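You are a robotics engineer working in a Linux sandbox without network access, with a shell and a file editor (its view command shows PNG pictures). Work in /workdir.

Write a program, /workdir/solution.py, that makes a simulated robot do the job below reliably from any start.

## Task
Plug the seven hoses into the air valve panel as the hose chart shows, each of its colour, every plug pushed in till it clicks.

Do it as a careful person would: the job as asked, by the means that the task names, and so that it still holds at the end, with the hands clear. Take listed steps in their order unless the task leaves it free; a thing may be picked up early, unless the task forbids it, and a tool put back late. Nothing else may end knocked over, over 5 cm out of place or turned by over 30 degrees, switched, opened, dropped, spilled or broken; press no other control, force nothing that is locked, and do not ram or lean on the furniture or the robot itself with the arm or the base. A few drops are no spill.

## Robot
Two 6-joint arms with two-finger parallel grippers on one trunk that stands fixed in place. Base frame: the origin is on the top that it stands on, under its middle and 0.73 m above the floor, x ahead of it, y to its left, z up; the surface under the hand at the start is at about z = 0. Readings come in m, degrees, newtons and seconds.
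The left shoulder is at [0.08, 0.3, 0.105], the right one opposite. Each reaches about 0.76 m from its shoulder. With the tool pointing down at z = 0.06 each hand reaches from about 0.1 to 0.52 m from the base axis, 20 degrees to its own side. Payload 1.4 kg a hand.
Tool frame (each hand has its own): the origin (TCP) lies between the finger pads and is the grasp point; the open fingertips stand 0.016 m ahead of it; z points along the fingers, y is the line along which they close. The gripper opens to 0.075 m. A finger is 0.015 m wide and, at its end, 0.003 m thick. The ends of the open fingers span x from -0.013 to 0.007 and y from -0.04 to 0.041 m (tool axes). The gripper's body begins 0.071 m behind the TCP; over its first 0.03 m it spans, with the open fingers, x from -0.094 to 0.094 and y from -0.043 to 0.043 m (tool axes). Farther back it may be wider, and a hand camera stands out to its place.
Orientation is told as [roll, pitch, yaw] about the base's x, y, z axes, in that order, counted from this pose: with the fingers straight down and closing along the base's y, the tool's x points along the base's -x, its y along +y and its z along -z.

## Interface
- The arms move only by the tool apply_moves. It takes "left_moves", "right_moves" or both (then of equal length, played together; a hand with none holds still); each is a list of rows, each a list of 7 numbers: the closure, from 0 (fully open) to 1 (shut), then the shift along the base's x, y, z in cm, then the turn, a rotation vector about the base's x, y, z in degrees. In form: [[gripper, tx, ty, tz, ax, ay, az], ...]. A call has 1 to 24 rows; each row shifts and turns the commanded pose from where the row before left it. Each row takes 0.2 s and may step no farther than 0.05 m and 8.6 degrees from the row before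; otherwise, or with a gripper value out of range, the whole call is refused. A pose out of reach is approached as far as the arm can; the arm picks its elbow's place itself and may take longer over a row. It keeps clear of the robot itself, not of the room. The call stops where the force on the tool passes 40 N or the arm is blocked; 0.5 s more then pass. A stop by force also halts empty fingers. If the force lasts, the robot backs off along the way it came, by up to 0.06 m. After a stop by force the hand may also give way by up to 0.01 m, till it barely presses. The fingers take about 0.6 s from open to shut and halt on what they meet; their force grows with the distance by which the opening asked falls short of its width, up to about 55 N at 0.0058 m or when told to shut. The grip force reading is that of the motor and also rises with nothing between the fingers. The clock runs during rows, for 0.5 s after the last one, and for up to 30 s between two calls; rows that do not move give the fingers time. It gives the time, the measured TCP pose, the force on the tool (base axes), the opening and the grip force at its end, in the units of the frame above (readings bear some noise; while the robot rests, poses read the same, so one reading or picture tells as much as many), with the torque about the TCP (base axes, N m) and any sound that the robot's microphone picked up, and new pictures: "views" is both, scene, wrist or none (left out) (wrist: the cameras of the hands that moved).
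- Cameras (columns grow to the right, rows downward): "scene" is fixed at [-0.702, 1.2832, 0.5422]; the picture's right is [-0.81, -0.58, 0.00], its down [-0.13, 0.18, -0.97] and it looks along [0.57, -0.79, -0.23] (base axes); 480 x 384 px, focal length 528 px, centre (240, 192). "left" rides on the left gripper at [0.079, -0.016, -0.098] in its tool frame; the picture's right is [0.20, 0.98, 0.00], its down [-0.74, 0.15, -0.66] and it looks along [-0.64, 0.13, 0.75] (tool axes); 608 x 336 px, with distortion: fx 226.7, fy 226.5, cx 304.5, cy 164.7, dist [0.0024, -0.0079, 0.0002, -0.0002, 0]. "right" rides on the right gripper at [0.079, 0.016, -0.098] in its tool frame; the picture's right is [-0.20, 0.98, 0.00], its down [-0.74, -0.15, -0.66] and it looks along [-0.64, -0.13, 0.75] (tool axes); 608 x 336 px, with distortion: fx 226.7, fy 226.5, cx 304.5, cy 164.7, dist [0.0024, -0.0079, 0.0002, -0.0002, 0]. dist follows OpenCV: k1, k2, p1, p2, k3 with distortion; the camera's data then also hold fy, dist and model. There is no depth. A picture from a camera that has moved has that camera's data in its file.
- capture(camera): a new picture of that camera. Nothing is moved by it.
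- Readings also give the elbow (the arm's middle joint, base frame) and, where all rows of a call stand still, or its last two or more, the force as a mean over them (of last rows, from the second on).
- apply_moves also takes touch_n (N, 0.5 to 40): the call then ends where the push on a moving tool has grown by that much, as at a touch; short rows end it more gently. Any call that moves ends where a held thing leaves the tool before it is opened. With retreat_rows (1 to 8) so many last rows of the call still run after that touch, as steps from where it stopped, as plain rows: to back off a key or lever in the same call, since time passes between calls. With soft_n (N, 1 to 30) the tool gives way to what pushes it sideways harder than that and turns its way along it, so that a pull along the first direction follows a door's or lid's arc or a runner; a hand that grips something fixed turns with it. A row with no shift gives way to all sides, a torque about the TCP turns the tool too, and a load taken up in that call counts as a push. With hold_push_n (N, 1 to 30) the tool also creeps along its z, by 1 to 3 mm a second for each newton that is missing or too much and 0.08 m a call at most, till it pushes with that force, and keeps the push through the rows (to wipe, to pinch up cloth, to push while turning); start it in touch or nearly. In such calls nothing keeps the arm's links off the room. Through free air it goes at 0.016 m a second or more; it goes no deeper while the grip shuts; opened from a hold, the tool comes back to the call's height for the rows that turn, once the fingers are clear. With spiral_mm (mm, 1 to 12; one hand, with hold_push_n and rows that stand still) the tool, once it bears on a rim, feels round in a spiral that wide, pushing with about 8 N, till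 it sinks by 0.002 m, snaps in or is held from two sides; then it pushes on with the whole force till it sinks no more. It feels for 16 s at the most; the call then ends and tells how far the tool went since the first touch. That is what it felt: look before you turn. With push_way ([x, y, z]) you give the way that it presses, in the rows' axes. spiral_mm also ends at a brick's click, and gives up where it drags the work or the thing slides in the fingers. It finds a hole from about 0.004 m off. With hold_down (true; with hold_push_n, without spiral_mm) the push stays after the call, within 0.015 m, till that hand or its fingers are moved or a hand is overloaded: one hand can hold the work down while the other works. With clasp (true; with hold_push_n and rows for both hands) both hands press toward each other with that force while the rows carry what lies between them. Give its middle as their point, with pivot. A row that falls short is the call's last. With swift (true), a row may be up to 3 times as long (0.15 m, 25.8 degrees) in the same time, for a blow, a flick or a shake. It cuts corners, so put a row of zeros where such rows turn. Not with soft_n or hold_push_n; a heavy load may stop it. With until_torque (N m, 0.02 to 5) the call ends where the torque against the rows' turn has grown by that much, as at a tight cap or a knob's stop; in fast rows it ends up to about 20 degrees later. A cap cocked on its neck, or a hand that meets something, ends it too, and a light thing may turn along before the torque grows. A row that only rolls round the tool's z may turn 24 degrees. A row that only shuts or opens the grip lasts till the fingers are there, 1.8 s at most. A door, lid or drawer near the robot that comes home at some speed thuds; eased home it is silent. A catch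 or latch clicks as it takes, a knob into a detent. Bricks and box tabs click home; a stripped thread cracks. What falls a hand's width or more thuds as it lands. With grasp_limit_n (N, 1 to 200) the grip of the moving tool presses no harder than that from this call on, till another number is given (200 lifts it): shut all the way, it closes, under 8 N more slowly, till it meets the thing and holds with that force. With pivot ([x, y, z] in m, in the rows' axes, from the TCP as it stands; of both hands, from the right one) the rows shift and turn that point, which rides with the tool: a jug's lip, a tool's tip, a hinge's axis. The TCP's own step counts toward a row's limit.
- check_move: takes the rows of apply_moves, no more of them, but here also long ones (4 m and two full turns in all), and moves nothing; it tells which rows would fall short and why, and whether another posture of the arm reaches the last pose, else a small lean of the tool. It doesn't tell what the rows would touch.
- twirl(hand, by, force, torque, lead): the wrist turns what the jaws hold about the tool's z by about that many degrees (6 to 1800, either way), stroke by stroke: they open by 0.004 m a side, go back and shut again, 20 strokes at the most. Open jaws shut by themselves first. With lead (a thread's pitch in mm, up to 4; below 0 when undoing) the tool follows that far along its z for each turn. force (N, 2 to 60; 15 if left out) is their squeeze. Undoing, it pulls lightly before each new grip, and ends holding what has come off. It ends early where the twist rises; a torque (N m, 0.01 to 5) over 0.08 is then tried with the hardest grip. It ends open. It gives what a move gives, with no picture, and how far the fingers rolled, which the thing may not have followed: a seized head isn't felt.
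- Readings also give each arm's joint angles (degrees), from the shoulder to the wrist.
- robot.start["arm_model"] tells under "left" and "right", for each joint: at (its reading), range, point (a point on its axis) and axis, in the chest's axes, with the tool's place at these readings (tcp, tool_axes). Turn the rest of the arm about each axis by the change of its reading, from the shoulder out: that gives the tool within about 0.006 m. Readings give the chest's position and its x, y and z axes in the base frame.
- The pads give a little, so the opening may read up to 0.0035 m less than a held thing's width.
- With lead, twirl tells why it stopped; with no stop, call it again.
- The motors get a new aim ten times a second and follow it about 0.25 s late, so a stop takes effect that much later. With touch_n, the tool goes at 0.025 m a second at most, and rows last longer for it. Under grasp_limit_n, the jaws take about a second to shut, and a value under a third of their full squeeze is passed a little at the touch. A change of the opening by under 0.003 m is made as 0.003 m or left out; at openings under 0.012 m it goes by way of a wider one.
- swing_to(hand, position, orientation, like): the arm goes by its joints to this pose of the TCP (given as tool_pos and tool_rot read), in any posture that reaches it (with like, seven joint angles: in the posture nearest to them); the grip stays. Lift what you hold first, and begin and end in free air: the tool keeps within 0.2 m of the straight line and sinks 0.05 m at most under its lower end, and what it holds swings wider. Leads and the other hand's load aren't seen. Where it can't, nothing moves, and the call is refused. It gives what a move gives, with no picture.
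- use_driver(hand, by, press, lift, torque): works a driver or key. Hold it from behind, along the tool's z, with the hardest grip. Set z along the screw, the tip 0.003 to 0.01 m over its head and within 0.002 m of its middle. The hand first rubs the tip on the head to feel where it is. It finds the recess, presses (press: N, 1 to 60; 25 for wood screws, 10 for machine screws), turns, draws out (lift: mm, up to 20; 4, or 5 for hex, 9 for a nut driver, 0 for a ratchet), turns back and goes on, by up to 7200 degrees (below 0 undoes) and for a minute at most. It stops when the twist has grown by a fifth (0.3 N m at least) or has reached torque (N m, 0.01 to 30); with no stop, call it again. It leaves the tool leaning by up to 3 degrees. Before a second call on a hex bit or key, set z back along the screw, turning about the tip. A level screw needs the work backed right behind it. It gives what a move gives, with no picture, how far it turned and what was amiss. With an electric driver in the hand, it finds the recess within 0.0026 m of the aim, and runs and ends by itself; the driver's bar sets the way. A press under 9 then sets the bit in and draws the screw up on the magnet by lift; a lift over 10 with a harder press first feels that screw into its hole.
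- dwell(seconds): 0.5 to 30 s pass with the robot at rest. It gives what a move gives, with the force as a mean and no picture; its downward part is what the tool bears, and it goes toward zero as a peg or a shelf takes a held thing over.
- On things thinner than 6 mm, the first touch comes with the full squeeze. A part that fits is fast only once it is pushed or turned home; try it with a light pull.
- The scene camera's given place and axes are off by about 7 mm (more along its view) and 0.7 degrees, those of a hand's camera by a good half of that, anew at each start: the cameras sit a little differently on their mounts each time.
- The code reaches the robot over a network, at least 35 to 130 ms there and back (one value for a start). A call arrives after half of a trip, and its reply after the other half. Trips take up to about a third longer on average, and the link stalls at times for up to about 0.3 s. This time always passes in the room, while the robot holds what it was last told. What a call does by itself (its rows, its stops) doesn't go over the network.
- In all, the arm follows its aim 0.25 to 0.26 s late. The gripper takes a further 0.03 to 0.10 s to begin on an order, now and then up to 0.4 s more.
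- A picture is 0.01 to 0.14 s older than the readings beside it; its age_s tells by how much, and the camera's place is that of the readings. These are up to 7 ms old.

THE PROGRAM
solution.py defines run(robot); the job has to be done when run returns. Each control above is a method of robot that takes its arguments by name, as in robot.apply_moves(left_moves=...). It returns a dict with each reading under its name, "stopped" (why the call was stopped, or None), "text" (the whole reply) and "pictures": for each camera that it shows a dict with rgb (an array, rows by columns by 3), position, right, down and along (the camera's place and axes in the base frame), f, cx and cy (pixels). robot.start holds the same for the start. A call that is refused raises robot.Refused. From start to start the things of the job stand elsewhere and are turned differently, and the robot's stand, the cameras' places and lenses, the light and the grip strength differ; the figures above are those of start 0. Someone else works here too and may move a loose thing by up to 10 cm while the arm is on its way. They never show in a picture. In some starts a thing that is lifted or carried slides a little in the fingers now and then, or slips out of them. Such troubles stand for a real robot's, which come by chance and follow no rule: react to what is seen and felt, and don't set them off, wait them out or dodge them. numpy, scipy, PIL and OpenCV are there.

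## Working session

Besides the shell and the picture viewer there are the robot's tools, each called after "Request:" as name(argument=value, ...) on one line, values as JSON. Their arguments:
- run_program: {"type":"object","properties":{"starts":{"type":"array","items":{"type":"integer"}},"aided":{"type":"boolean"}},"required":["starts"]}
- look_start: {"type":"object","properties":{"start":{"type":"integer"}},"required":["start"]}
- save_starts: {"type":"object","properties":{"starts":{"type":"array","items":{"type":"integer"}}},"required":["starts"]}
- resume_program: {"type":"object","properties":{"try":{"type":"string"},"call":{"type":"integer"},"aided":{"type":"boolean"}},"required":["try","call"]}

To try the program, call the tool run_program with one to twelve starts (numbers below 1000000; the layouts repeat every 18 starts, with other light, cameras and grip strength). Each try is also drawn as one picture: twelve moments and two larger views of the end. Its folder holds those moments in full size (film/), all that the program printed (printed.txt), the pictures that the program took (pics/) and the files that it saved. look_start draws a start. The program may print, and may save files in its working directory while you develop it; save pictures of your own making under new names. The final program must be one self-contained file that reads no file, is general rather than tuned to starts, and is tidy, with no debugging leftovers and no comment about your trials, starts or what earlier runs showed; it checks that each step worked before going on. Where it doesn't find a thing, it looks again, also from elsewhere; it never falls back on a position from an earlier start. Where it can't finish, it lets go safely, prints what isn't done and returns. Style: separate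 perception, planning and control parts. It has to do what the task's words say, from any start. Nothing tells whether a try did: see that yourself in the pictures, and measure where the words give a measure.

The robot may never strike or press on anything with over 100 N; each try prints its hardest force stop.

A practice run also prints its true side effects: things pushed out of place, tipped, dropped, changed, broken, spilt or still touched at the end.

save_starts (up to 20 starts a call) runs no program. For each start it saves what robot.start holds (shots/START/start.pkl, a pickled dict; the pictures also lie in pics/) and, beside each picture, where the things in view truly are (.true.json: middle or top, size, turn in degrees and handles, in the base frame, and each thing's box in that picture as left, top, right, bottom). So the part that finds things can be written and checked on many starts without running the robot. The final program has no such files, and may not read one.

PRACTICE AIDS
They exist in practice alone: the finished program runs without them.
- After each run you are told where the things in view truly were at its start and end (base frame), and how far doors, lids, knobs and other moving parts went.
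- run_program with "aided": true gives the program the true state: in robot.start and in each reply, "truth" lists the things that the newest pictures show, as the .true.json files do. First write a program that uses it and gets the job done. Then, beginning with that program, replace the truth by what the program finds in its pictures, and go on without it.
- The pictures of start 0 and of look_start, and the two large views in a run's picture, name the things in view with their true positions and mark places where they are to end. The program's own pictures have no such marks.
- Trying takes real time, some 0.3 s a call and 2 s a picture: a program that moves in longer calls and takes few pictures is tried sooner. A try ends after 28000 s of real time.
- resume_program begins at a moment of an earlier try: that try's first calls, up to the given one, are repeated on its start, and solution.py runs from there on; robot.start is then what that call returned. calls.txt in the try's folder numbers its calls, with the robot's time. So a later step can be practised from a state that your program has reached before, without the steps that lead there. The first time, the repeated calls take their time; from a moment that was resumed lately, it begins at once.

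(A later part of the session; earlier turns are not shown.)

```bash
cd /workdir; cat src/h_hand.py
```

```text
class Hand:
    """What one arm can do: travel, look, and take, stand up, insert and put back a plug."""

    LIGHT_GRIP = 5
    # Where the plug's tip is set down on a socket's collar, across and along the fingers.
    COLLAR_SPOTS = np.array([(5, 0), (-5, 0), (0, 5), (5, 0)]) * MM
    # Steps of a push: how far the plug's tip is aimed under the socket's mouth, the force, and a lean.
    PUSH = ([(0.005, 1, 0, 0)] * 2
            + [(0.007, 4, 0, 0), (0.009, 8, 0, 0), (0.011, 12, 0, 0), (0.012, 16, 0, 0), (0.014, 20, 0, 0)])
    FIRM_PUSH = [(0.015, 24, 0, 0), (0.015, 27, 0, 0)]
    WOBBLE = [(0.014, 24, 0.045 * math.cos(a), 0.045 * math.sin(a)) for a in np.arange(12) * math.pi / 5] + FIRM_PUSH
    PULLS = ((4, 8, 12, 15), (18, 21), (24, 27))

    def __init__(self, arm, world):
        self.arm, self.world, self.side, self.calibration = arm, world, arm.side, world.calibration
        self.held = self.grasp = self.leash = self.viewpoints = None
        self.last_angle = math.inf

    def joints(self, tool):
        q = self.calibration.joints(self.side, tool)
        if q is None or self.arm.kinematics.margin(q) < -1:
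            raise NoWay("a pose is out of reach")
        return q

    def run(self, path, loads=None):
        if self.arm.follow(path, loads) or not self.arm.arrives():
            raise Trouble(f"the {self.side} arm was held up")

    def straight_to(self, tool, step):
        return [self.joints(pose) for pose in line(self.arm.tool, tool, step)]

    def glide(self, tool, step=0.015):
        self.run(self.straight_to(tool, step))

    def settle(self, tool, tolerance):
        for _ in range(4):
            if np.linalg.norm((self.arm.tool.p - tool.p) * (1, 1, 0.5)) > tolerance:
                self.glide(tool)

    def feel_down(self, tool):
        """Goes towards a pose until something is touched; returns whether it was."""
        return bool(self.arm.follow(self.straight_to(tool, 0.004), rest=0, touch_n=3))

    def back_off(self, shift):
        """Eases any push, then moves by as much of the shift as is in reach."""
        tool = self.arm.tool
        poses = itertools.takewhile(lambda pose: self.calibration.margin(self.side, pose) > 0,
                                    line(tool, tool.shifted(shift), 0.012))
        self.arm.follow([self.arm.q] + [self.joints(pose) for pose in poses], touching=True)

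    def travel(self, tool, things, opening=None, lift=0.0):
        """Goes to a pose through free air, keeping off these soft things as far as can be."""
        if opening is not None:
            self.arm.closure = 1 - opening / FULL_OPENING
        width = 0.013 if self.held is not None else round(FULL_OPENING * (1 - self.arm.closure), 3)
        path = plan_route(self.world, SoftThings(things), self.side, self.arm.q, self.joints(tool), width,
                          self.held, self.leash, lift)
        if path is None:
            raise NoWay(f"no free way for the {self.side} hand")
        self.run(path)

    def look(self):
        """A view from this hand, after the panel in it has been used to tell where the hand is."""
        view = self.arm.picture()
        self.calibration.see_panel(self.side, self.arm.q, view, tuple(self.world.seated))
        return view.at(self.calibration.camera(self.side, self.arm.q))

    def find_again(self, grasp, drop=0.0):
        """Updates the grasp from a new view; drop is how much higher the hand was reckoned than it is."""
        view = self.look()
        plug = refind_plug(view.at(view.pose.shifted(-drop * UP)), grasp.plug)
        if plug is not None:
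            grasp.plug.pose = plug.pose
        return plug is not None

    def take(self, grasp, things):
        """Takes a loose plug and lifts it."""
        way, planned = approach_way(grasp.plug, grasp.tool), grasp.plug.pose
        self.travel(grasp.tool.shifted(0.045 * way), things, grasp.opening)
        if not self.find_again(grasp):
            raise Trouble(f"the {grasp.plug.colour} plug is no longer where it was")
        play = min(grasp.opening, PICK_OPENING) / 2 - BODY_FLAT - 0.002
        for correction in range(4):
            if self.calibration.margin(self.side, grasp.tool) < 0 or grasp.plug.axis @ planned.R[:, 2] < 0.7:
                raise Trouble(f"the {grasp.plug.colour} plug has moved")
            drop = self.reach_for(grasp, way)
            if not self.find_again(grasp, drop):
                break
            error = grasp.tool.p - self.arm.tool.p
            error -= grasp.closing * (1 - 0.0025 / play) * (error @ grasp.closing)
            miss = np.linalg.norm(error * (1, 1, 0.6 * grasp.plug.is_steep))
            if miss < 0.0025 + 0.001 * correction:
                break
        else:
            raise Trouble(f"the {grasp.plug.colour} plug keeps moving away")
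        squeeze = -self.world.headroom(self.side, grasp.tool, grasp.opening)
        if self.arm.tool.p[2] - drop > grasp.tool.p[2] + max(0.006, squeeze + 0.002):
            raise Trouble("the fingers did not get down to the plug")
        if squeeze > 0.002 and abs(grasp.closing[2]) > 0.1:
            self.arm.grip(SNUG_OPENING)
            self.feel_down(self.arm.tool.shifted(-(squeeze + 0.004) * UP))
        self.close_on(grasp, drop)
        self.back_off(0.04 * UP)

    def close_on(self, grasp, drop=0.0):
        self.arm.grip(0.0)
        if not 0.0105 < self.arm.width < 0.0155:
            raise Trouble("the fingers did not close on the plug's body")
        seen = self.arm.tool.shifted(-drop * UP).inverse() @ grasp.plug.pose
        self.held = Pose(seen.p * (1, 0, 1), spin_frame(seen.R[:, 2] * (1, 0, 1), np.array([0.0, 1.0, 0.0])))
        self.grasp, self.last_angle = grasp, math.inf

    def unplug(self, grasp, socket, things):
        """Takes the plug that sits in a socket and draws it out."""
        self.travel(grasp.tool.shifted(0.04 * approach_way(grasp.plug, grasp.tool)), things, grasp.opening)
        for tolerance in (0.004, 0.0015):
            self.look()
            grasp.plug.pose = self.world.seat(socket)
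            self.glide(grasp.tool, 0.008)
            self.settle(grasp.tool, tolerance)
        self.close_on(grasp)
        if not self.draw_out():
            raise Trouble(f"the plug did not come out of socket {socket}")
        self.lift_tip(0.03)

    def draw_out(self):
        """Pulls the held plug straight up with growing force; returns whether it came out of its socket."""
        pops, q = self.arm.pops, self.joints(self.arm.tool.shifted(0.003 * UP))
        for forces in self.PULLS:
            self.arm.follow([q] * len(forces), [self.arm.load_for(q, self.tip, UP * force) for force in forces],
                            touching=True)
            if self.tip[2] > COLLAR_TOP:
                self.arm.pops = pops
                return True
        self.arm.follow([q], touching=True)
        return False

    def lift_tip(self, height):
        self.back_off(max(0.003, COLLAR_TOP + height - self.tip[2]) * UP)

    def reach_for(self, grasp, way):
        """Brings the open fingers round the plug; returns the hand's error in height, if it touched."""
        room = self.world.headroom(self.side, grasp.tool, grasp.opening)
        if room > 0.002:
            self.glide(grasp.tool, 0.008)
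            self.settle(grasp.tool, 0.002)
            return 0.0
        above = grasp.tool.shifted(-room * UP + 0.008 * way)
        if np.linalg.norm(self.arm.tool.p - above.p) < 0.02:
            self.back_off(0.006 * UP)
        self.glide(above, 0.008)
        if not self.feel_down(grasp.tool.shifted(-(room + 0.012) * UP)):
            return 0.0
        return self.world.headroom(self.side, self.arm.tool, grasp.opening)

    @property
    def tip(self):
        return (self.arm.tool @ self.held).apply(UP * STEM_END)

    def measure_held(self, view, miss):
        """Measures how the plug lies between the fingers; keeps what was known where it is hidden."""
        if self.arm.width < 0.0095:
            raise Trouble("the plug has slipped out")
        view = view.at(self.calibration.mount(self.side))
        held, clear = fit_held_plug(view, self.grasp.plug.colour, self.held, miss)
        if held is None or (clear and not -0.017 < hold_place(held) < 0.003):
            raise Trouble("the plug does not sit well in the fingers")
        confirmed, self.last_angle = abs(hold_angle(held) - self.last_angle) < 0.06, hold_angle(held)
        self.held = held if clear or confirmed or not is_upright(held) else slid_to(view, self.held, miss)

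    def see_held(self, view):
        self.measure_held(view, off_pads)

    def see_held_again(self, view):
        """The same for a plug whose distance from the camera is already known."""
        eye, before = self.calibration.mount(self.side).p, self.held

        def distance(held):
            return np.linalg.norm(held.apply(UP * BODY_HALF) - eye)

        self.measure_held(view, lambda held: distance(held) - distance(before))

    def see_pressed(self):
        """A view, and the tool's pose by that view, while a push bends the arm."""
        view, calibration = self.arm.picture(), self.calibration.strained(self.side)
        calibration.see_panel(self.side, self.arm.q, view, tuple(self.world.seated))
        return view, calibration.tool(self.side, self.arm.q)

    def stand_up(self, swivel, things):
        """Turns the plug between the pads, with its tip held back, until it points straight down."""
        self.travel(swivel.pose(self.world, self.held, 0.0, 0.008)[0].shifted(0.025 * UP), things)
        before = hold_angle(self.held)
        self.see_held(self.look())
        if abs(hold_angle(self.held) - before) > 0.3:
            return
        self.arm.grip(0.0, self.LIGHT_GRIP)
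        self.glide(swivel.pose(self.world, self.held, 0.0, 0.006)[0], 0.008)
        push, path, loads = swivel.push(self.world), [], []
        for share, gap, force in ([(0, 0.003, 0), (0, 0, 0.6), (0, 0, 1), (0, 0, 1)]
                                  + [(share, 0, 1) for share in np.linspace(0, 1, 17)[1:]] + [(1, 0, 1.4)]):
            tool, held, tip = swivel.pose(self.world, self.held, share, gap)
            path.append(self.joints(tool))
            loads.append(self.arm.load_for(path[-1], tip, push * force))
        self.run(path, loads)
        self.held = held
        self.arm.grip(0.0)
        self.back_off(0.035 * UP - 0.008 * unit(push))
        view = self.look()
        if points_back(view.at(self.calibration.mount(self.side)), self.grasp.plug.colour, held):
            raise Trouble("the plug did not turn between the fingers")
        self.see_held(view)

    def hover(self, target, height, tolerance):
        """Brings the plug's tip to a height from which a dip sets it on a point."""
        for count in range(5):
            way, lean = self.arm.dip_way(self.tip), np.cross(UP, (self.arm.tool @ self.held).R[:, 2])
            error = target + way / way[2] * height - self.tip
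            aside = np.linalg.norm(error - way / way[2] * error[2])
            if aside < tolerance * (1 + 0.2 * count) and -0.005 < error[2] < 0.7 * height:
                return
            self.arm.nudge(self.tip, np.r_[error, unit(lean) * max(0.0, np.linalg.norm(lean) - 0.035)])

    def dip(self, depth, force, touching=False):
        """Sets the plug's tip down; returns how far it then seems to be under the socket's mouth."""
        self.arm.dip(self.tip, depth + (0 if touching else self.tip[2] - COLLAR_TOP), force, touching)
        return COLLAR_TOP - self.tip[2]

    def rise(self, height):
        self.arm.rise(self.tip, COLLAR_TOP + height - self.tip[2])

    def gauge(self, spot):
        """Rests the plug's tip on a collar, which tells how far it is from the camera; False if that is in doubt."""
        self.hover(spot, 0.006, 0.001)
        before, depth, tip = 0.0, self.dip(0.005, 3), self.held.apply(UP * STEM_END)
        while max(0.003, before + 0.002) < depth < 0.012:
            before, depth = depth, self.dip(0.004, 0, True)
        if depth < -0.009:
            return False
        view, tool = self.see_pressed()
        self.measure_held(view, lambda held: (tool @ held).apply(UP * STEM_END)[2] - COLLAR_TOP)
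        return np.linalg.norm(self.held.apply(UP * STEM_END) - tip) < 0.006

    def brush(self, mouth, way):
        """Sets the tip on the collar beside a hose that lies there, and sweeps that off in this direction."""
        self.gauge(mouth - 0.0035 * way + 0.0055 * np.cross(UP, way))
        self.arm.follow(self.straight_to(self.arm.tool.shifted(0.021 * way - 0.002 * UP), 0.005), touching=True)
        self.lift_tip(0.01)

    def peck(self, socket):
        """Sets the tip down where the mouth most likely is, again and again; returns whether the stem sank in."""
        self.rise(0.004)
        self.hover(self.world.mouth(socket), 0.003, 0.0015)
        self.look()
        search = MouthSearch(self.world.mouth(socket))
        for _ in range(7):
            self.hover(search.best(), 0.003, 0.0005)
            depth, landed = self.dip(0.003, 2.5), self.tip
            if not -0.0005 < depth < 0.0008 and (depth > 0.0033 or self.dip(0.001, 6, True) > 0.003):
                return True
            search.missed(landed)
            self.rise(0.0035)
        return False

    def find_mouth(self, socket, spot, view):
        """Feels for the socket, from a spot on its collar, and returns whether the stem has sunk in."""
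        mouth = self.world.mouth(socket)
        way = hose_on_collar(view, mouth, self.arm.tool @ self.held)
        if way is not None:
            self.brush(mouth, way)
        return self.gauge(mouth + (spot if way is None else -0.005 * way)) and self.peck(socket)

    def press(self, entry, steps, touching=True):
        """Holds the plug upright about its tip, which has entered at this place, and pushes it down."""
        path, loads = [], []
        for depth, force, *lean in steps:
            axis = unit(np.r_[lean, -1])
            path.append(self.joints(tool_for(entry.p - depth * UP - STEM_END * axis, axis, entry.R[:, 0], self.held)))
            loads.append(self.arm.load_for(path[-1], entry.p, -UP * force))
        self.arm.follow(path, loads, rest=1, touching=touching)

    def push_home(self):
        """Pushes a plug whose stem has entered till it clicks, then eases off; returns whether it is home.

        One that clicks late and stands too high has a hose under it, and is drawn out again.
        """
        entry, clicks = Pose(np.r_[self.tip[:2], COLLAR_TOP], (self.arm.tool @ self.held).R), self.arm.clicks
        self.press(entry, self.PUSH, False)
        at_once = self.arm.clicks > clicks
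        if not at_once and self.tip[2] < COLLAR_TOP - 0.0125:
            self.press(entry, self.FIRM_PUSH)
            if self.arm.clicks == clicks:
                self.press(entry, [(0.008, 3, 0, 0)])
                self.see_held_again(self.look())
                self.press(entry, self.PUSH[3:] + self.WOBBLE)
        self.press(entry, [(0.013, 0, 0, 0)])
        return self.arm.clicks > clicks and (at_once or self.tip[2] < COLLAR_TOP - 0.0117 or not self.draw_out())

    def insert(self, insertion, things):
        """Pushes the plug into the socket till it clicks; returns False if it has to be planned anew."""
        if insertion.outset is not None:
            with contextlib.suppress(NoWay):
                self.travel(insertion.outset, things, lift=HANGING_HEIGHT)
        self.travel(insertion.lookout(self.world, self.held), things)
        planned, view = hold_angle(self.held), self.look()
        self.see_held(view)
        for spot in self.COLLAR_SPOTS @ [insertion.closing, np.cross(insertion.closing, UP)]:
            margin = min(self.calibration.margin(self.side, insertion.tool(self.world, self.held, height))
                         for height in (0.006, -0.014))
            if abs(hold_angle(self.held) - planned) > 0.2 or margin < 1:
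                return False
            if self.find_mouth(insertion.socket, spot, view) and self.push_home():
                self.release()
                return True
            self.lift_tip(0.016)
            self.glide(insertion.lookout(self.world, self.held))
            view = self.look()
            self.see_held_again(view)
        raise Trouble(f"the plug did not go into socket {insertion.socket}")

    def release(self):
        self.arm.grip(0.025)
        self.held = self.grasp = self.leash = None
        self.back_off(0.045 * unit(UP - self.arm.tool.R[:, 2]))

    def put_down(self, tool, things):
        """Sets a plug that is still held down from this pose, or else from where the hand is, and lets go."""
        if self.arm.width > 0.003:
            with contextlib.suppress(Trouble):
                if self.world.gaps(self.tip[None])[0] < 0.003:
                    self.lift_tip(0.02)
                if tool is not None:
                    self.travel(tool, things)
            with contextlib.suppress(Trouble):
                room = self.world.headroom(self.side, self.arm.tool, PICK_OPENING)
                self.feel_down(self.arm.tool.shifted(-min(room - 0.004, self.tip[2]) * UP))
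        self.release()
```

```bash
cd /workdir; cat src/i_job.py; cat src/g_arm.py
```

```text
# ======================================================================================
# The job
# ======================================================================================

class Job:
    TRIES, ROUNDS = 12, 3

    def __init__(self, robot):
        start = robot.start
        kinematics = {side: Kinematics(side, start["arm_model"][side], start["chest position"]) for side in SIDES}
        mounts = {side: read_pose(start, side).inverse() @ View(start["pictures"][side]).pose for side in SIDES}
        self.robot, self.calibration = robot, Calibration(kinematics, mounts)
        self.world = World(self.calibration)
        self.hands = {side: Hand(Arm(robot, side, self.calibration), self.world) for side in SIDES}
        self.active, self.lost_at = None, None

    # ---------------------------------------------------------------- moving about

    def rest_pose(self, side):
        """A pose for this hand that leaves the panel to the other one and keeps off the hoses."""
        kinematics, soft = self.calibration.kinematics[side], SoftThings(self.world.soft_things())
        poses = [Pose(np.r_[kinematics.base[:2], 0.19] + 0.22 * heading(swing), leaning(swing, 0.4))
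                 for swing in kinematics.sign * np.array([0.8, 1.1, 1.4])]
        return min(poses, key=lambda pose: soft.cost(side, pose, FULL_OPENING, 0.06))

    def use(self, side, things):
        """The hand of that side, after the other one has made room."""
        if self.active not in (None, side):
            self.hands[self.active].travel(self.rest_pose(self.active), things)
        self.active = side
        return self.hands[side]

    def look_from_best(self, choose, things, least):
        """The view from the pose that choose(viewpoints, joints, soft things) likes best, or None."""
        soft, options = SoftThings(things), []
        for side, hand in self.hands.items():
            worth, tool = choose(hand.viewpoints, hand.arm.q, soft)
            options.append((worth * (1.0 if side == self.active else 0.6), side, tool))
        worth, side, tool = max(options, key=lambda option: option[0])
        if worth <= least:
            return None
        hand = self.use(side, things)
        hand.travel(tool, things, FULL_OPENING)
        return hand.look()

    # ---------------------------------------------------------------- finding things

    def take_in(self, view):
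        """Notes the chart in a view and drops the plugs that have gone; returns it without the panel."""
        world = self.world
        view = view.behind(self.calibration.panel, panel_boxes(tuple(world.seated)))
        for dot in find_chart_dots(view, self.calibration.panel):
            world.dot = dot if world.dot is None else (world.dot + dot) / 2
        for plug in list(world.plugs):
            around = plug.pose.p + grid((-0.01, 0, 0.01), (-0.01, 0, 0.01), [0.0])
            if (shows_well(view.of(plug.colour), around).all()
                    and fullness(view, plug.colour, around, 0.004).max() < 0.3):
                world.forget(plug)
        return view

    def on_table(self, points):
        """Which points lie where a plug can lie on the table and be reached."""
        reach = np.linalg.norm(points[:, None, :2] - POSTS[1:, :2], axis=2).min(1)
        return (points[:, 0] > 0.0) & (reach < 0.68) & (self.world.gaps(points) > 0.003)

    def note_lying(self, view):
        for colour in COLOURS:
            for plug in find_lying_plugs(view, colour, self.on_table):
                if plug.score > 0.85:
                    self.world.note(plug)

    def find_panel(self):
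        """Looks over the table with both hands until the panel's edges are matched; returns the views."""
        shots = []
        for swings in ((-0.6,), (-1.1, 0.0), (0.5,)):
            for side, hand in self.hands.items():
                arm = hand.arm
                for swing in np.multiply(swings, arm.kinematics.sign):
                    tool = Pose(np.r_[arm.kinematics.base[:2], 0.14] + 0.3 * heading(swing), leaning(swing, 0.0))
                    hand.run(joint_line(arm.q, arm.kinematics.inverse(tool)))
                    view = arm.picture()
                    shots.append((*search_panel(view.at(self.calibration.camera(side, arm.q))), side, arm.q, view))
                hand.run(joint_line(arm.q, arm.kinematics.inverse(self.rest_pose(side))))
            shots.sort(key=lambda shot: -shot[0])
            self.calibration.place_panel(shots[0][1])
            views, matched = [], 0
            for _, _, side, q, view in shots:
                self.calibration.arm_moved(side, q)
                matched = max(matched, self.calibration.see_panel(side, q, view, ()))
                views.append(view.at(self.calibration.camera(side, q)))
            if shots[0][0] > 150 and matched > 130:
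                return views
        raise Trouble("the valve panel was not found")

    def survey(self, enough, views=(), middle=None):
        """Looks over the table round the panel, or round a point, until enough() or all is seen."""
        places = grid(np.arange(0.06, 0.7, 0.03), np.arange(-0.81, 0.82, 0.03), [BODY_FLAT])
        if middle is None:
            distance = box_distance(self.calibration.panel.local(places), np.r_[PLATE, -1, 1][None])[:, 0]
            weights = np.exp(-(distance / 0.16) ** 2)
        else:
            weights = np.exp(-(np.linalg.norm(places - middle, axis=1) / 0.13) ** 2)
        keep = self.on_table(places) & (weights > 0.02)
        places, weights, views = places[keep], weights[keep], list(views)
        for _ in range(16):
            for view in views:
                self.note_lying(view)
                weights[np.all([shows_well(view, places + shift) for shift in 0.015 * np.r_[np.eye(3), -np.eye(3)]],
                               axis=0)] *= 0.1
            if enough():
                return
            view = self.look_from_best(lambda poses, q, soft: poses.to_cover(places, weights, q, soft),
                                       self.world.soft_things(), 0.2)
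            if view is None:
                return
            views = [self.take_in(view)]

    def scan(self, search, most):
        """Gives the search up to so many views, until it is sure of its plug."""
        world = self.world
        things = world.soft_things() + ([] if search.anchor is None else world.hanging_hose(search.anchor))
        while not search.sure and len(search.views) < most:
            places = search.places[world.gaps(search.places) > 0.002]
            view = self.look_from_best(lambda poses, q, soft: poses.to_inspect(places, search.views, q, soft), things, 0.0)
            if view is None:
                break
            search.add(self.take_in(view))
        return search

    def free_plug(self, colour, anchor):
        """The other plug of the hose that sits in this socket."""
        world = self.world
        reach = HOSE_LENGTHS[colour] - 0.06
        plug = self.scan(PlugSearch(world, colour, world.mouth(anchor), reach, self.lost_at, anchor), 9).plug
        if plug is None:
            raise Stuck(f"the other plug of the hose in socket {anchor} was not found")
        if world.curls.get(anchor) is None:
            world.curls[anchor] = round(np.angle(complex(*(plug.pose.p - world.mouth(anchor))[:2]), deg=True))
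        return plug

    def loose_plugs(self, colour):
        """The plugs to begin a hose with: those of one that has been lost or put down, or else all of the colour."""
        world, place, known = self.world, self.lost_at, self.world.loose(colour)
        self.lost_at = None
        if place is not None and len(known) < 2 * world.unbegun(colour):
            search = self.scan(PlugSearch(world, colour, place, 0.18, place, None), 5)
            for view in search.views:
                self.note_lying(view)
            if search.plug is not None:
                world.note(search.plug)
                return [plug for plug in (search.plug, world.partner(search.plug)) if plug is not None]
            self.survey(lambda: len(world.loose(colour)) > len(known), middle=place)
        if not world.loose(colour):
            self.survey(lambda: world.loose(colour))
        if not world.loose(colour):
            self.lost_at = self.calibration.panel.p
            raise Trouble(f"no loose {colour} plug was found")
        return world.loose(colour)

    def inspect(self):
        """Looks at all seated plugs; those that are missing count as unplugged again."""
        world, unseen, views = self.world, list(self.world.seated), []
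        while unseen and len(views) < 8:
            places = np.array([world.seat(socket).p for socket in unseen]) + BODY_HALF * UP
            view = self.look_from_best(lambda poses, q, soft: poses.to_inspect(places, views, q, soft, 0.3),
                                       world.soft_things(), 0.0)
            if view is None:
                break
            views.append(view)
            for socket in list(unseen):
                shares = [plug_share(view, world.seated[socket].colour, world.seat(socket)) for view in views]
                votes = sum((share > 0.7) - (share < 0.35) for share in shares if share is not None)
                if votes < -1:
                    print(f"The plug in socket {socket} has come out.")
                    del world.seated[socket]
                if votes < -1 or votes > 0:
                    unseen.remove(socket)

    # ---------------------------------------------------------------- plugging

    def pick(self, hose, source, failures):
        """Takes a plug of the hose, the one in the source socket or else a free one; returns the hand."""
        world = self.world
        anchor = next((n for n in world.ends(hose) if n != source), None)
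        if source is not None:
            curl = world.curls.get(source)
            plugs = [Plug(hose.colour, world.seat(source), curl=None if curl is None else heading(math.radians(curl)))]
        else:
            plugs = self.loose_plugs(hose.colour) if anchor is None else [self.free_plug(hose.colour, anchor)]
        world.seated.pop(source, None)
        try:
            _, grasp = Planner(world, hose, failures).grasp(plugs, self.active)
            self.lost_at = (plugs[0] if grasp is None else grasp.plug).pose.p
            if grasp is None:
                raise Stuck(f"no {hose.colour} plug can be reached")
            things = world.soft_things() + ([] if anchor is None else world.hanging_hose(anchor, grasp.plug))
            hand, partner = self.use(grasp.side, things), world.partner(grasp.plug)
            try:
                hand.take(grasp, things) if source is None else hand.unplug(grasp, source, things)
            finally:
                world.forget(grasp.plug, partner)
        except Trouble:
            if source is not None:
                world.seated[source] = hose
            raise
        hand.leash = None if anchor is None else (anchor, grasp.trail.outlet)
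        return hand

    def plug_in(self, hose, source, failures):
        """Brings one plug of the hose into a socket; if that fails, it is put down."""
        world, hand = self.world, self.pick(hose, source, failures)
        planner = Planner(world, hose, failures)
        try:
            insertion = self.bring_home(hand, planner)
        except Trouble:
            hand.put_down(planner.lay_down(hand.side, hand.held, hand.grasp.trail.outlet, hand.arm.tool),
                          world.soft_things())
            self.lost_at = hand.arm.tool.p
            raise
        world.seated[insertion.socket], world.curls[insertion.socket], self.lost_at = hose, insertion.curl, None
        if insertion.landing is not None:
            self.lost_at = 0.75 * insertion.landing + 0.25 * world.mouth(insertion.socket)

    def bring_home(self, hand, planner):
        """Stands the held plug upright, if need be, and inserts it; returns the insertion."""
        things, swivels = self.world.soft_things(), 0
        for _ in range(6):
            cost, insertion = planner.insertion(hand.side, hand.held, hand.grasp.trail, hand.arm.q)
            swivel_cost, swivel = planner.swivel(hand.side, hand.held, hand.grasp.trail, hand.arm.q)
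            if swivel_cost < cost and swivels < 3:
                swivels += 1
                hand.stand_up(swivel, things)
            elif insertion is None:
                break
            elif hand.insert(insertion, things):
                return insertion
        raise Trouble("the plug could not be brought upright")

    def is_done(self, hose):
        return sorted(self.world.ends(hose)) == sorted(hose.sockets)

    def connect(self, hose):
        """Plugs one hose in at both ends, trying anew after any trouble."""
        world, failures, setbacks = self.world, 0, 0
        if any(world.seated.get(socket, hose) != hose for socket in hose.sockets):
            return
        while failures < self.TRIES and not self.is_done(hose):
            ends = world.ends(hose)
            source = next((n for n in ends if (n not in hose.sockets if len(ends) == 2 else setbacks > 2)), None)
            if ends and self.lost_at is None:
                self.lost_at = world.mouth(ends[0])
            try:
                if any(hand.arm.pops for hand in self.hands.values()):
                    for hand in self.hands.values():
                        hand.arm.pops = 0
                    self.inspect()
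                else:
                    self.plug_in(hose, source, failures)
                    setbacks = 0
            except Trouble as trouble:
                failures += 1
                setbacks = (setbacks + (3 if isinstance(trouble, Stuck) else 1)) * bool(world.ends(hose))
                print(f"Hose {hose.sockets[0]}-{hose.sockets[1]}: {trouble}; trying again.")
                self.let_go()
        self.lost_at = None

    def let_go(self):
        """Opens and lifts a hand that has been left down among the things."""
        if self.active is not None and self.hands[self.active].arm.tool.p[2] < 0.1:
            with contextlib.suppress(Trouble):
                self.hands[self.active].release()

    def prepare(self):
        for side, hand in self.hands.items():
            self.calibration.see_fingers(side, View(self.robot.start["pictures"][side]), hand.arm.width)
        views = [self.take_in(view) for view in self.find_panel()]
        for side, hand in self.hands.items():
            lens = View(self.robot.start["pictures"][side]).at(self.calibration.mount(side))
            hand.viewpoints = Viewpoints(self.world, side, lens.cut_off(gripper_horizon(lens, side, FULL_OPENING)))
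        self.survey(lambda: all(len(self.world.loose(colour)) >= 2 * [hose.colour for hose in CHART].count(colour)
                                for colour in COLOURS), views)

    def run(self):
        self.prepare()
        for _ in range(self.ROUNDS):
            for hose in CHART:
                self.connect(hose)
            with contextlib.suppress(Trouble):
                self.inspect()
            if all(map(self.is_done, CHART)):
                return

    def finish(self):
        """Takes the hands away and tells what is not done."""
        self.let_go()
        for side, hand in self.hands.items():
            for _ in range(2):
                with contextlib.suppress(Trouble):
                    hand.travel(self.rest_pose(side), self.world.soft_things())
                    break
        for hose in CHART:
            if not self.is_done(hose):
                print(f"Not done: the {hose.colour} hose from socket {hose.sockets[0]} to {hose.sockets[1]}.")
        if all(map(self.is_done, CHART)):
            print("All seven hoses are plugged in.")


def run(robot):
    job = Job(robot)
    try:
        job.run()
    except Trouble as trouble:
        print(f"Stopped: {trouble}.")
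    job.finish()


# ======================================================================================
# Control
# ======================================================================================

class Trouble(Exception):
    """A step has not worked out."""


class Stuck(Trouble):
    """Another try at the same step would fare no better."""


class NoWay(Trouble):
    """A move was not begun, as it is out of reach or not free."""


def read_pose(reply, side):
    R = Rotation.from_euler("xyz", reply[side + "_tool_rot"], degrees=True).as_matrix()
    return Pose(np.array(reply[side + "_tool_pos"]), R @ np.diag([-1.0, 1.0, -1.0]))


def line(start, end, step=0.03, angle=0.11):
    """Poses on the straight way to the end, without the start."""
    twist = start.twist_to(end)
    count = max(1, math.ceil(np.linalg.norm(twist[:3]) / step), math.ceil(np.linalg.norm(twist[3:]) / angle))
    return [start.moved(twist * k / count) for k in range(1, count + 1)]


class Arm:
    """Moves one tool to true poses; each joint is led by as much as its friction holds it back."""

    FRICTION = np.array([0.39, 0.88, 0.92, 0.72, 0.53, 0.54])
    STIFFNESS = np.radians([80.0, 80.0, 80.0, 10.0, 10.0, 10.0])
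    SHOULDER = np.eye(6)[1]

    def __init__(self, robot, side, calibration):
        self.robot, self.side, self.calibration = robot, side, calibration
        self.kinematics = calibration.kinematics[side]
        self.lead, self.load, self.closure = np.zeros(6), np.zeros(6), 0.0
        self.clicks = self.pops = 0
        self._read(robot.start)
        self.goal = self.q

    def _read(self, reply):
        self.reply = reply
        self.q = self.kinematics.inverse(read_pose(reply, self.side))
        self.width = reply[self.side + "_grip_width"]
        self.force = np.array(reply[self.side + "_contact_force"])
        self.clicks += "snap" in reply["text"] or "click" in reply["text"]
        self.pops += "pop" in reply["text"]
        self.calibration.arm_moved(self.side, self.q)

    @property
    def tool(self):
        return self.calibration.tool(self.side, self.q)

    def _rows(self, path, loads, eagerness):
        """Rows that lead the joints along a path, with the aim and the lead that they end on."""
        rows, lead, last = [], self.lead, self.goal
        aim = self.kinematics.forward(last + lead + self.load)
        for q, load in zip(path, loads):
            lead = np.clip(lead + eagerness * (q - last), -self.FRICTION, self.FRICTION)
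            last = q
            for pose in line(aim, self.kinematics.forward(q + lead + load), 0.048, 0.145):
                twist = aim.twist_to(pose)
                rows.append([self.closure, *(twist[:3] * 100), *np.degrees(twist[3:])])
                aim = pose
        return rows, lead

    def load_for(self, q, point, force):
        """How far the joints' aims must lie ahead for the tool to press with a force at a point."""
        _, at, axes = self.kinematics.chain(q)
        return np.cross(axes, point - at) @ force / self.STIFFNESS

    def send(self, rows, **options):
        moves = {self.side + "_moves": [[float(v) for v in row] for row in rows]}
        try:
            self._read(self.robot.apply_moves(**moves, **options))
        except self.robot.Refused as refusal:
            raise Trouble(f"a move was refused: {refusal}") from refusal
        return self.reply

    def still(self, count=1):
        return [[self.closure, 0, 0, 0, 0, 0, 0]] * count

    def follow(self, path, loads=None, rest=2, touching=False, eagerness=8, **options):
        """Runs through joint readings; returns why it was stopped, or None.

        In free air it starts from where the arm is; in touch, from where it was last aimed.
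        """
        if not touching:
            self.goal = self.q
        loads = [np.zeros(6)] * len(path) if loads is None else loads
        rows, self.lead = self._rows(path, loads, eagerness)
        rows += self.still(rest)
        self.goal, self.load = path[-1], loads[-1]
        for first in range(0, len(rows), 24):
            stopped = self.send(rows[first:first + 24], **options)["stopped"]
            if stopped:
                self.goal, self.load = self.q, np.zeros(6)
                if "now the measured one" in stopped:
                    self.lead = np.zeros(6)
                return stopped
        return None

    def arrives(self):
        """Whether the tool is near where it was last sent, if need be after a short wait."""
        for wait in (3, 0):
            twist = self.kinematics.forward(self.q).twist_to(self.kinematics.forward(self.goal))
            if np.linalg.norm(twist[:3]) < 0.025 and np.linalg.norm(twist[3:]) < 0.14:
                return True
            if wait:
                self.send(self.still(wait))
        return False

    def dip_way(self, point):
        """How a point of the tool moves for each degree that the shoulder alone lowers it."""
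        _, at, axes = self.kinematics.chain(self.q)
        return np.cross(axes[1], point - at[1]) * math.pi / 180

    def dip(self, point, depth, force, touching=False):
        """Lowers a point by the shoulder alone, with the other joints at ease, so that it keeps its way."""
        start = self.goal if touching else self.q
        step = self.SHOULDER * (depth / -self.dip_way(point)[2] + self.load_for(self.q, point, -force * UP))
        self.follow([start + step * share for share in (0.2, 0.5, 1)], [(self.SHOULDER - 1) * self.lead] * 3,
                    rest=1, touching=touching, eagerness=1e4)

    def rise(self, point, height):
        """Ends a dip and lifts the point by this much."""
        shoulder = self.q + height / self.dip_way(point)[2]
        self.follow([np.where(self.SHOULDER, shoulder, self.goal)], [self.load], rest=1, touching=True, eagerness=1e4)

    def nudge(self, point, twist):
        """Shifts and turns a point a little before a dip, with as few joints reversing as can be."""
        _, at, axes = self.kinematics.chain(self.q)
        weights, way = np.diag([1, 1, 0.35, 0.02, 0.02, 0.005]), self.dip_way(point)
        weights[:2, 2] = -way[:2] / way[2]
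        effect = math.pi / 180 * weights @ np.vstack([np.cross(axes, point - at).T, axes.T])
        doubt, options = (effect ** 2).sum(0), []
        for used in grid(*[(0, 1)] * 6):
            step = np.linalg.solve((effect * used).T @ (effect * used) + np.diag(0.06 * doubt),
                                   (effect * used).T @ weights @ twist)
            turning = np.abs(np.sign(step) - self.lead / self.FRICTION) * used
            options.append((((effect @ step - weights @ twist) ** 2).sum()
                            + doubt @ (0.06 * step ** 2 + 0.01 * turning ** 2 + 0.015 * used), step * used))
        step = min(options, key=lambda option: option[0])[1]
        self.follow([self.q + step], [-self.lead * (step == 0)], rest=1, eagerness=1e4)

    def grip(self, opening, force=200):
        self.closure = 1 - opening / FULL_OPENING
        self.send(self.still(), grasp_limit_n=force)

    def picture(self):
        """What the hand's camera shows past the gripper, posed in the tool frame."""
        view = View(self.robot.capture(camera=self.side)["pictures"][self.side]).at(self.calibration.mount(self.side))
        return view.cut_off(gripper_horizon(view, self.side, self.width))
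```

```bash
cd /workdir; cat dev/lib.py; cat dev/t28.py; cat dev/t27.py; ls dev/scans | wc -l; ls dev/scans | tr '\n' ' '; cat dev/ed.py
```

```text
import pickle,glob,sys,time,json
exec(''.join(open(f).read() for f in sorted(glob.glob('/workdir/src/[a-z]_*.py'))))
np.set_printoptions(suppress=True,precision=2,linewidth=170)
def rq(r,h): return np.delete(np.array(r[h+'_joint angles']),2)
def rpose(r,h): return Pose(np.array(r[h+'_tool_pos']),Rotation.from_euler('xyz',r[h+'_tool_rot'],degrees=True).as_matrix()@np.diag([-1.,1,-1]))
import types
_m=types.ModuleType('<run_path>'); _m.__dict__.update(globals()); sys.modules['<run_path>']=_m
def loadck(p): return pickle.load(open('/workdir/runs/'+p,'rb'))
def calls(run): return {c[0]:c for c in pickle.load(open(f'/workdir/runs/{run}/calls.pkl','rb'))}
def zoom(view,centre,half,sc,marks=(),flip=True):
    "crop around a 3D point; marks = list of (points3d, bgr)"
    c=np.rint(view.project(centre)).astype(int); hw,hh=(half,half) if np.isscalar(half) else half
    M=np.array([[sc,0,-(c[0]-hw)*sc+(sc-1)/2],[0,sc,-(c[1]-hh)*sc+(sc-1)/2]],float)
    im=cv2.warpAffine(np.ascontiguousarray(view.rgb[...,::-1]),M,(int(2*hw*sc),int(2*hh*sc)),flags=cv2.INTER_CUBIC)
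    for pts,col in marks:
        for p in view.project(np.atleast_2d(pts)):
            q=M@np.r_[p,1]; cv2.circle(im,(int(round(q[0])),int(round(q[1]))),1,col,-1)
    return im[::-1,::-1].copy() if flip else im
def plugpts(view,P):
    pts=plug_outline(view,P)[0]
    ring=np.array([heading(a) for a in np.arange(12)*np.pi/6])*STEM_RADIUS+UP*STEM_END
    return P.apply(np.vstack([pts,ring]))
def held_at(p,phi):
    a=np.array([math.cos(phi),0,math.sin(phi)]); y=np.array([0,1.,0]); return Pose(np.array(p,float),np.column_stack([np.cross(y,a),y,a]))
def survey(s):
    st,o=pickle.load(open(glob.glob(f'/workdir/runs/0[12][019]_start{s}/survey.pkl')[0],'rb'))
    kin={h:Kinematics(h,st['arm_model'][h],st['chest position']) for h in SIDES}
    mounts={h:read_pose(st,h).inverse()@View(st['pictures'][h]).pose for h in SIDES}
    cal=Calibration(kin,mounts)
    for h in SIDES: assert cal.see_fingers(h,View(st['pictures'][h]),0.075)
    V=[];T={}
    for h,q,w,pic,tr in o:
        v=View(pic); v=v.cut_off(gripper_horizon(v.at(cal.mount(h)),h,w)); V.append((h,q,v))
        for t in tr: T[(t['name'],tuple(np.round(t['centre'],2)))]=t
    return st,cal,V,list(T.values())
def calibrated(s):
    st,cal,V,T=survey(s); cal.state,cal.covariance,cal.last_q=pickle.load(open('/workdir/dev/cals.pkl','rb'))[s]
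    W=[]
    for h,q,v in V:
        cal.arm_moved(h,q); cal.see_panel(h,q,v,()); W.append(v.at(cal.camera(h,q)))
    return st,cal,W,T
def loadall(f):
    out=[]
    with open(f,'rb') as h:
        while True:
            try: out.append(pickle.load(h))
            except EOFError: return out
def revive(v):
    w=View(dict(rgb=v.rgb,right=v.pose.R[:,0],down=v.pose.R[:,1],along=v.pose.R[:,2],position=v.pose.p,f=v.focal[0],fy=v.focal[1],cx=v.centre[0],cy=v.centre[1],dist=v.dist))
    return w.cut_off(np.where(v.horizon,np.inf,0)) if v.horizon.dtype==bool else w.cut_off(v.horizon)
# collects scans (job, anchor, plug, views) into /tmp/scans/
exec(open('/workdir/dev/t27.py').read())
os.makedirs('/workdir/dev/scans',exist_ok=True)
for run in sys.argv[1:]:
    txt=open(f'/workdir/runs/{run}/dev.txt').read(); B=re.split(r'(?m)^(?=\[\d+\] plug_in ====)',txt)[1:]
    for prev,blk in zip(B,B[1:]):
        n0=int(re.match(r'\[(\d+)',blk)[1])
        if 'insert -> True' in prev and re.search(r'scan -> \w+ \[',blk):
            try: job,anchor,plug,V=scan_of(run,n0)
            except IndexError: continue
            for v in V: v.grey=v.colours=None; v.horizon=v.horizon>0
            pickle.dump((job,anchor,plug,V),open('/workdir/dev/scans/%s_%s_%d.pkl'%(plug.colour,run.split('start')[1],n0),'wb'))
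# overlay of the hose model on the scan views: t27.py RUN:call ...
__name__='<run_path>'; exec(open('/workdir/dev/t26.py').read())
def scan_of(run,n0):
    L=open(f'/workdir/runs/{run}/dev.txt').read().split('\n'); pics=sorted(int(f[1:5]) for f in os.listdir(f'/workdir/runs/{run}') if re.match(r'p\d+_',f))
    hose=[eval(g[1]) for l in L for g in [re.match(r"\[%d\] plug_in ==== \((Hose\(.*\)\)), (\w+),"%n0,l)] if g][0]
    g=[g for l in L for g in [re.match(r"\[(\d+)\] +scan -> \w+ \[([^]]*)\] ax\[([^]]*)\]",l)] if g and int(g[1])>n0][0]
    job=loadck(f'{run}/ck_{n0}.pkl'); w=job.world; anchor=w.ends(hose)[0]
    V=[look(run,job,n) for n in pics if n0<n<=int(g[1])]
    plug=Plug(hose.colour,plug_pose(np.array(g[2].split(),float)*MM,np.array(g[3].split(),float)))
    return job,anchor,plug,V
if len(sys.argv)>1 and sys.argv[0].endswith('t27.py'):
    tiles=[]
    for a in sys.argv[1:]:
        run,n0=a.split(':'); job,anchor,plug,V=scan_of('035_start'+run,int(n0)); w=job.world
        c=hose_curve(w.outlet(anchor),UP,plug.rear,-plug.axis,HOSE_LENGTHS[plug.colour])
        t=time.time(); c0=c; c=trace_hose(V,plug.colour,c); print(a,len(V),"%.1fs"%(time.time()-t),"len %.0f"%(1000*np.linalg.norm(np.diff(c,axis=0),axis=1).sum()),"apex %.0f"%(1000*c[:,2].max()),"moved %.0f"%(1000*np.linalg.norm(c-c0,axis=1).max()))
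        for v in V[-2:]:
            im=zoom(v,c[[0,12,24]].mean(0),(130,130),1.15,[(c,(0,255,0)),(c[::2]+0.0003,(0,255,0))]); cv2.putText(im,a,(2,12),0,0.45,(255,255,255),1); tiles.append(im)
    while len(tiles)%4: tiles.append(tiles[0]*0)
    cv2.imwrite('/workdir/v/a.png',np.vstack([np.hstack(tiles[k:k+4]) for k in range(0,len(tiles),4)]))
130
blue_19_421.pkl blue_19_514.pkl blue_19_617.pkl blue_19_797.pkl blue_21_1284.pkl blue_21_1515.pkl blue_21_1604.pkl blue_21_1955.pkl blue_21_2272.pkl blue_21_2473.pkl blue_21_2628.pkl blue_21_853.pkl blue_21_910.pkl blue_22_1186.pkl blue_22_1332.pkl blue_22_1429.pkl blue_22_1593.pkl blue_22_1693.pkl blue_22_1831.pkl blue_22_2123.pkl blue_22_2301.pkl blue_22_468.pkl blue_22_749.pkl blue_22_844.pkl blue_23_1110.pkl blue_23_1231.pkl blue_23_487.pkl blue_23_602.pkl blue_23_683.pkl blue_23_772.pkl blue_23_862.pkl blue_23_940.pkl blue_23_982.pkl blue_27_1137.pkl blue_27_782.pkl blue_27_939.pkl blue_29_1256.pkl blue_29_1410.pkl blue_29_1503.pkl blue_29_1599.pkl blue_29_1716.pkl blue_29_1823.pkl blue_29_1872.pkl blue_29_1951.pkl blue_29_2058.pkl blue_29_2131.pkl blue_29_2432.pkl blue_29_2828.pkl blue_31_1058.pkl blue_31_1150.pkl blue_31_1263.pkl blue_31_663.pkl blue_31_770.pkl blue_33_1018.pkl blue_33_1128.pkl blue_33_706.pkl blue_33_836.pkl blue_36_603.pkl blue_36_716.pkl blue_36_845.pkl blue_38_1176.pkl blue_38_852.pkl blue_38_982.pkl blue_46_806.pkl blue_46_882.pkl blue_46_971.pkl blue_52_696.pkl blue_52_774.pkl blue_52_875.pkl red_19_187.pkl red_19_47.pkl red_21_286.pkl red_21_368.pkl red_21_71.pkl red_22_168.pkl red_22_52.pkl red_23_212.pkl red_23_75.pkl red_27_286.pkl red_27_49.pkl red_29_166.pkl red_29_46.pkl red_29_902.pkl red_29_985.pkl red_31_100.pkl red_31_249.pkl red_31_393.pkl red_31_48.pkl red_33_429.pkl red_33_56.pkl red_36_191.pkl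 red_36_224.pkl red_36_348.pkl red_36_46.pkl red_38_350.pkl red_38_43.pkl red_38_72.pkl red_46_1172.pkl red_46_1280.pkl red_46_52.pkl red_52_91.pkl yellow_19_263.pkl yellow_19_348.pkl yellow_21_450.pkl yellow_21_549.pkl yellow_21_662.pkl yellow_21_762.pkl yellow_22_265.pkl yellow_22_366.pkl yellow_23_297.pkl yellow_23_376.pkl yellow_27_382.pkl yellow_27_463.pkl yellow_27_564.pkl yellow_27_652.pkl yellow_29_1065.pkl yellow_29_1156.pkl yellow_31_472.pkl yellow_31_579.pkl yellow_33_527.pkl yellow_33_604.pkl yellow_36_429.pkl yellow_36_515.pkl yellow_38_443.pkl yellow_38_609.pkl yellow_46_663.pkl yellow_46_731.pkl yellow_52_490.pkl yellow_52_571.pkl yellow_52_605.pkl def sub(p,*pairs):
    s=open(p).read()
    for a,b in zip(pairs[::2],pairs[1::2]):
        assert s.count(a)==1,(p,a,s.count(a)); s=s.replace(a,b)
    open(p,'w').write(s)
def between(p,a,b,new):
    s=open(p).read(); i=s.index(a); j=s.index(b,i) if b else len(s); open(p,'w').write(s[:i]+new+s[j:])
A,B,C,Dd,E_,F,G,H,I=['/workdir/src/'+n+'.py' for n in 'a_model b_geometry c_track d_plug e_world f_plan g_arm h_hand i_job'.split()]
```

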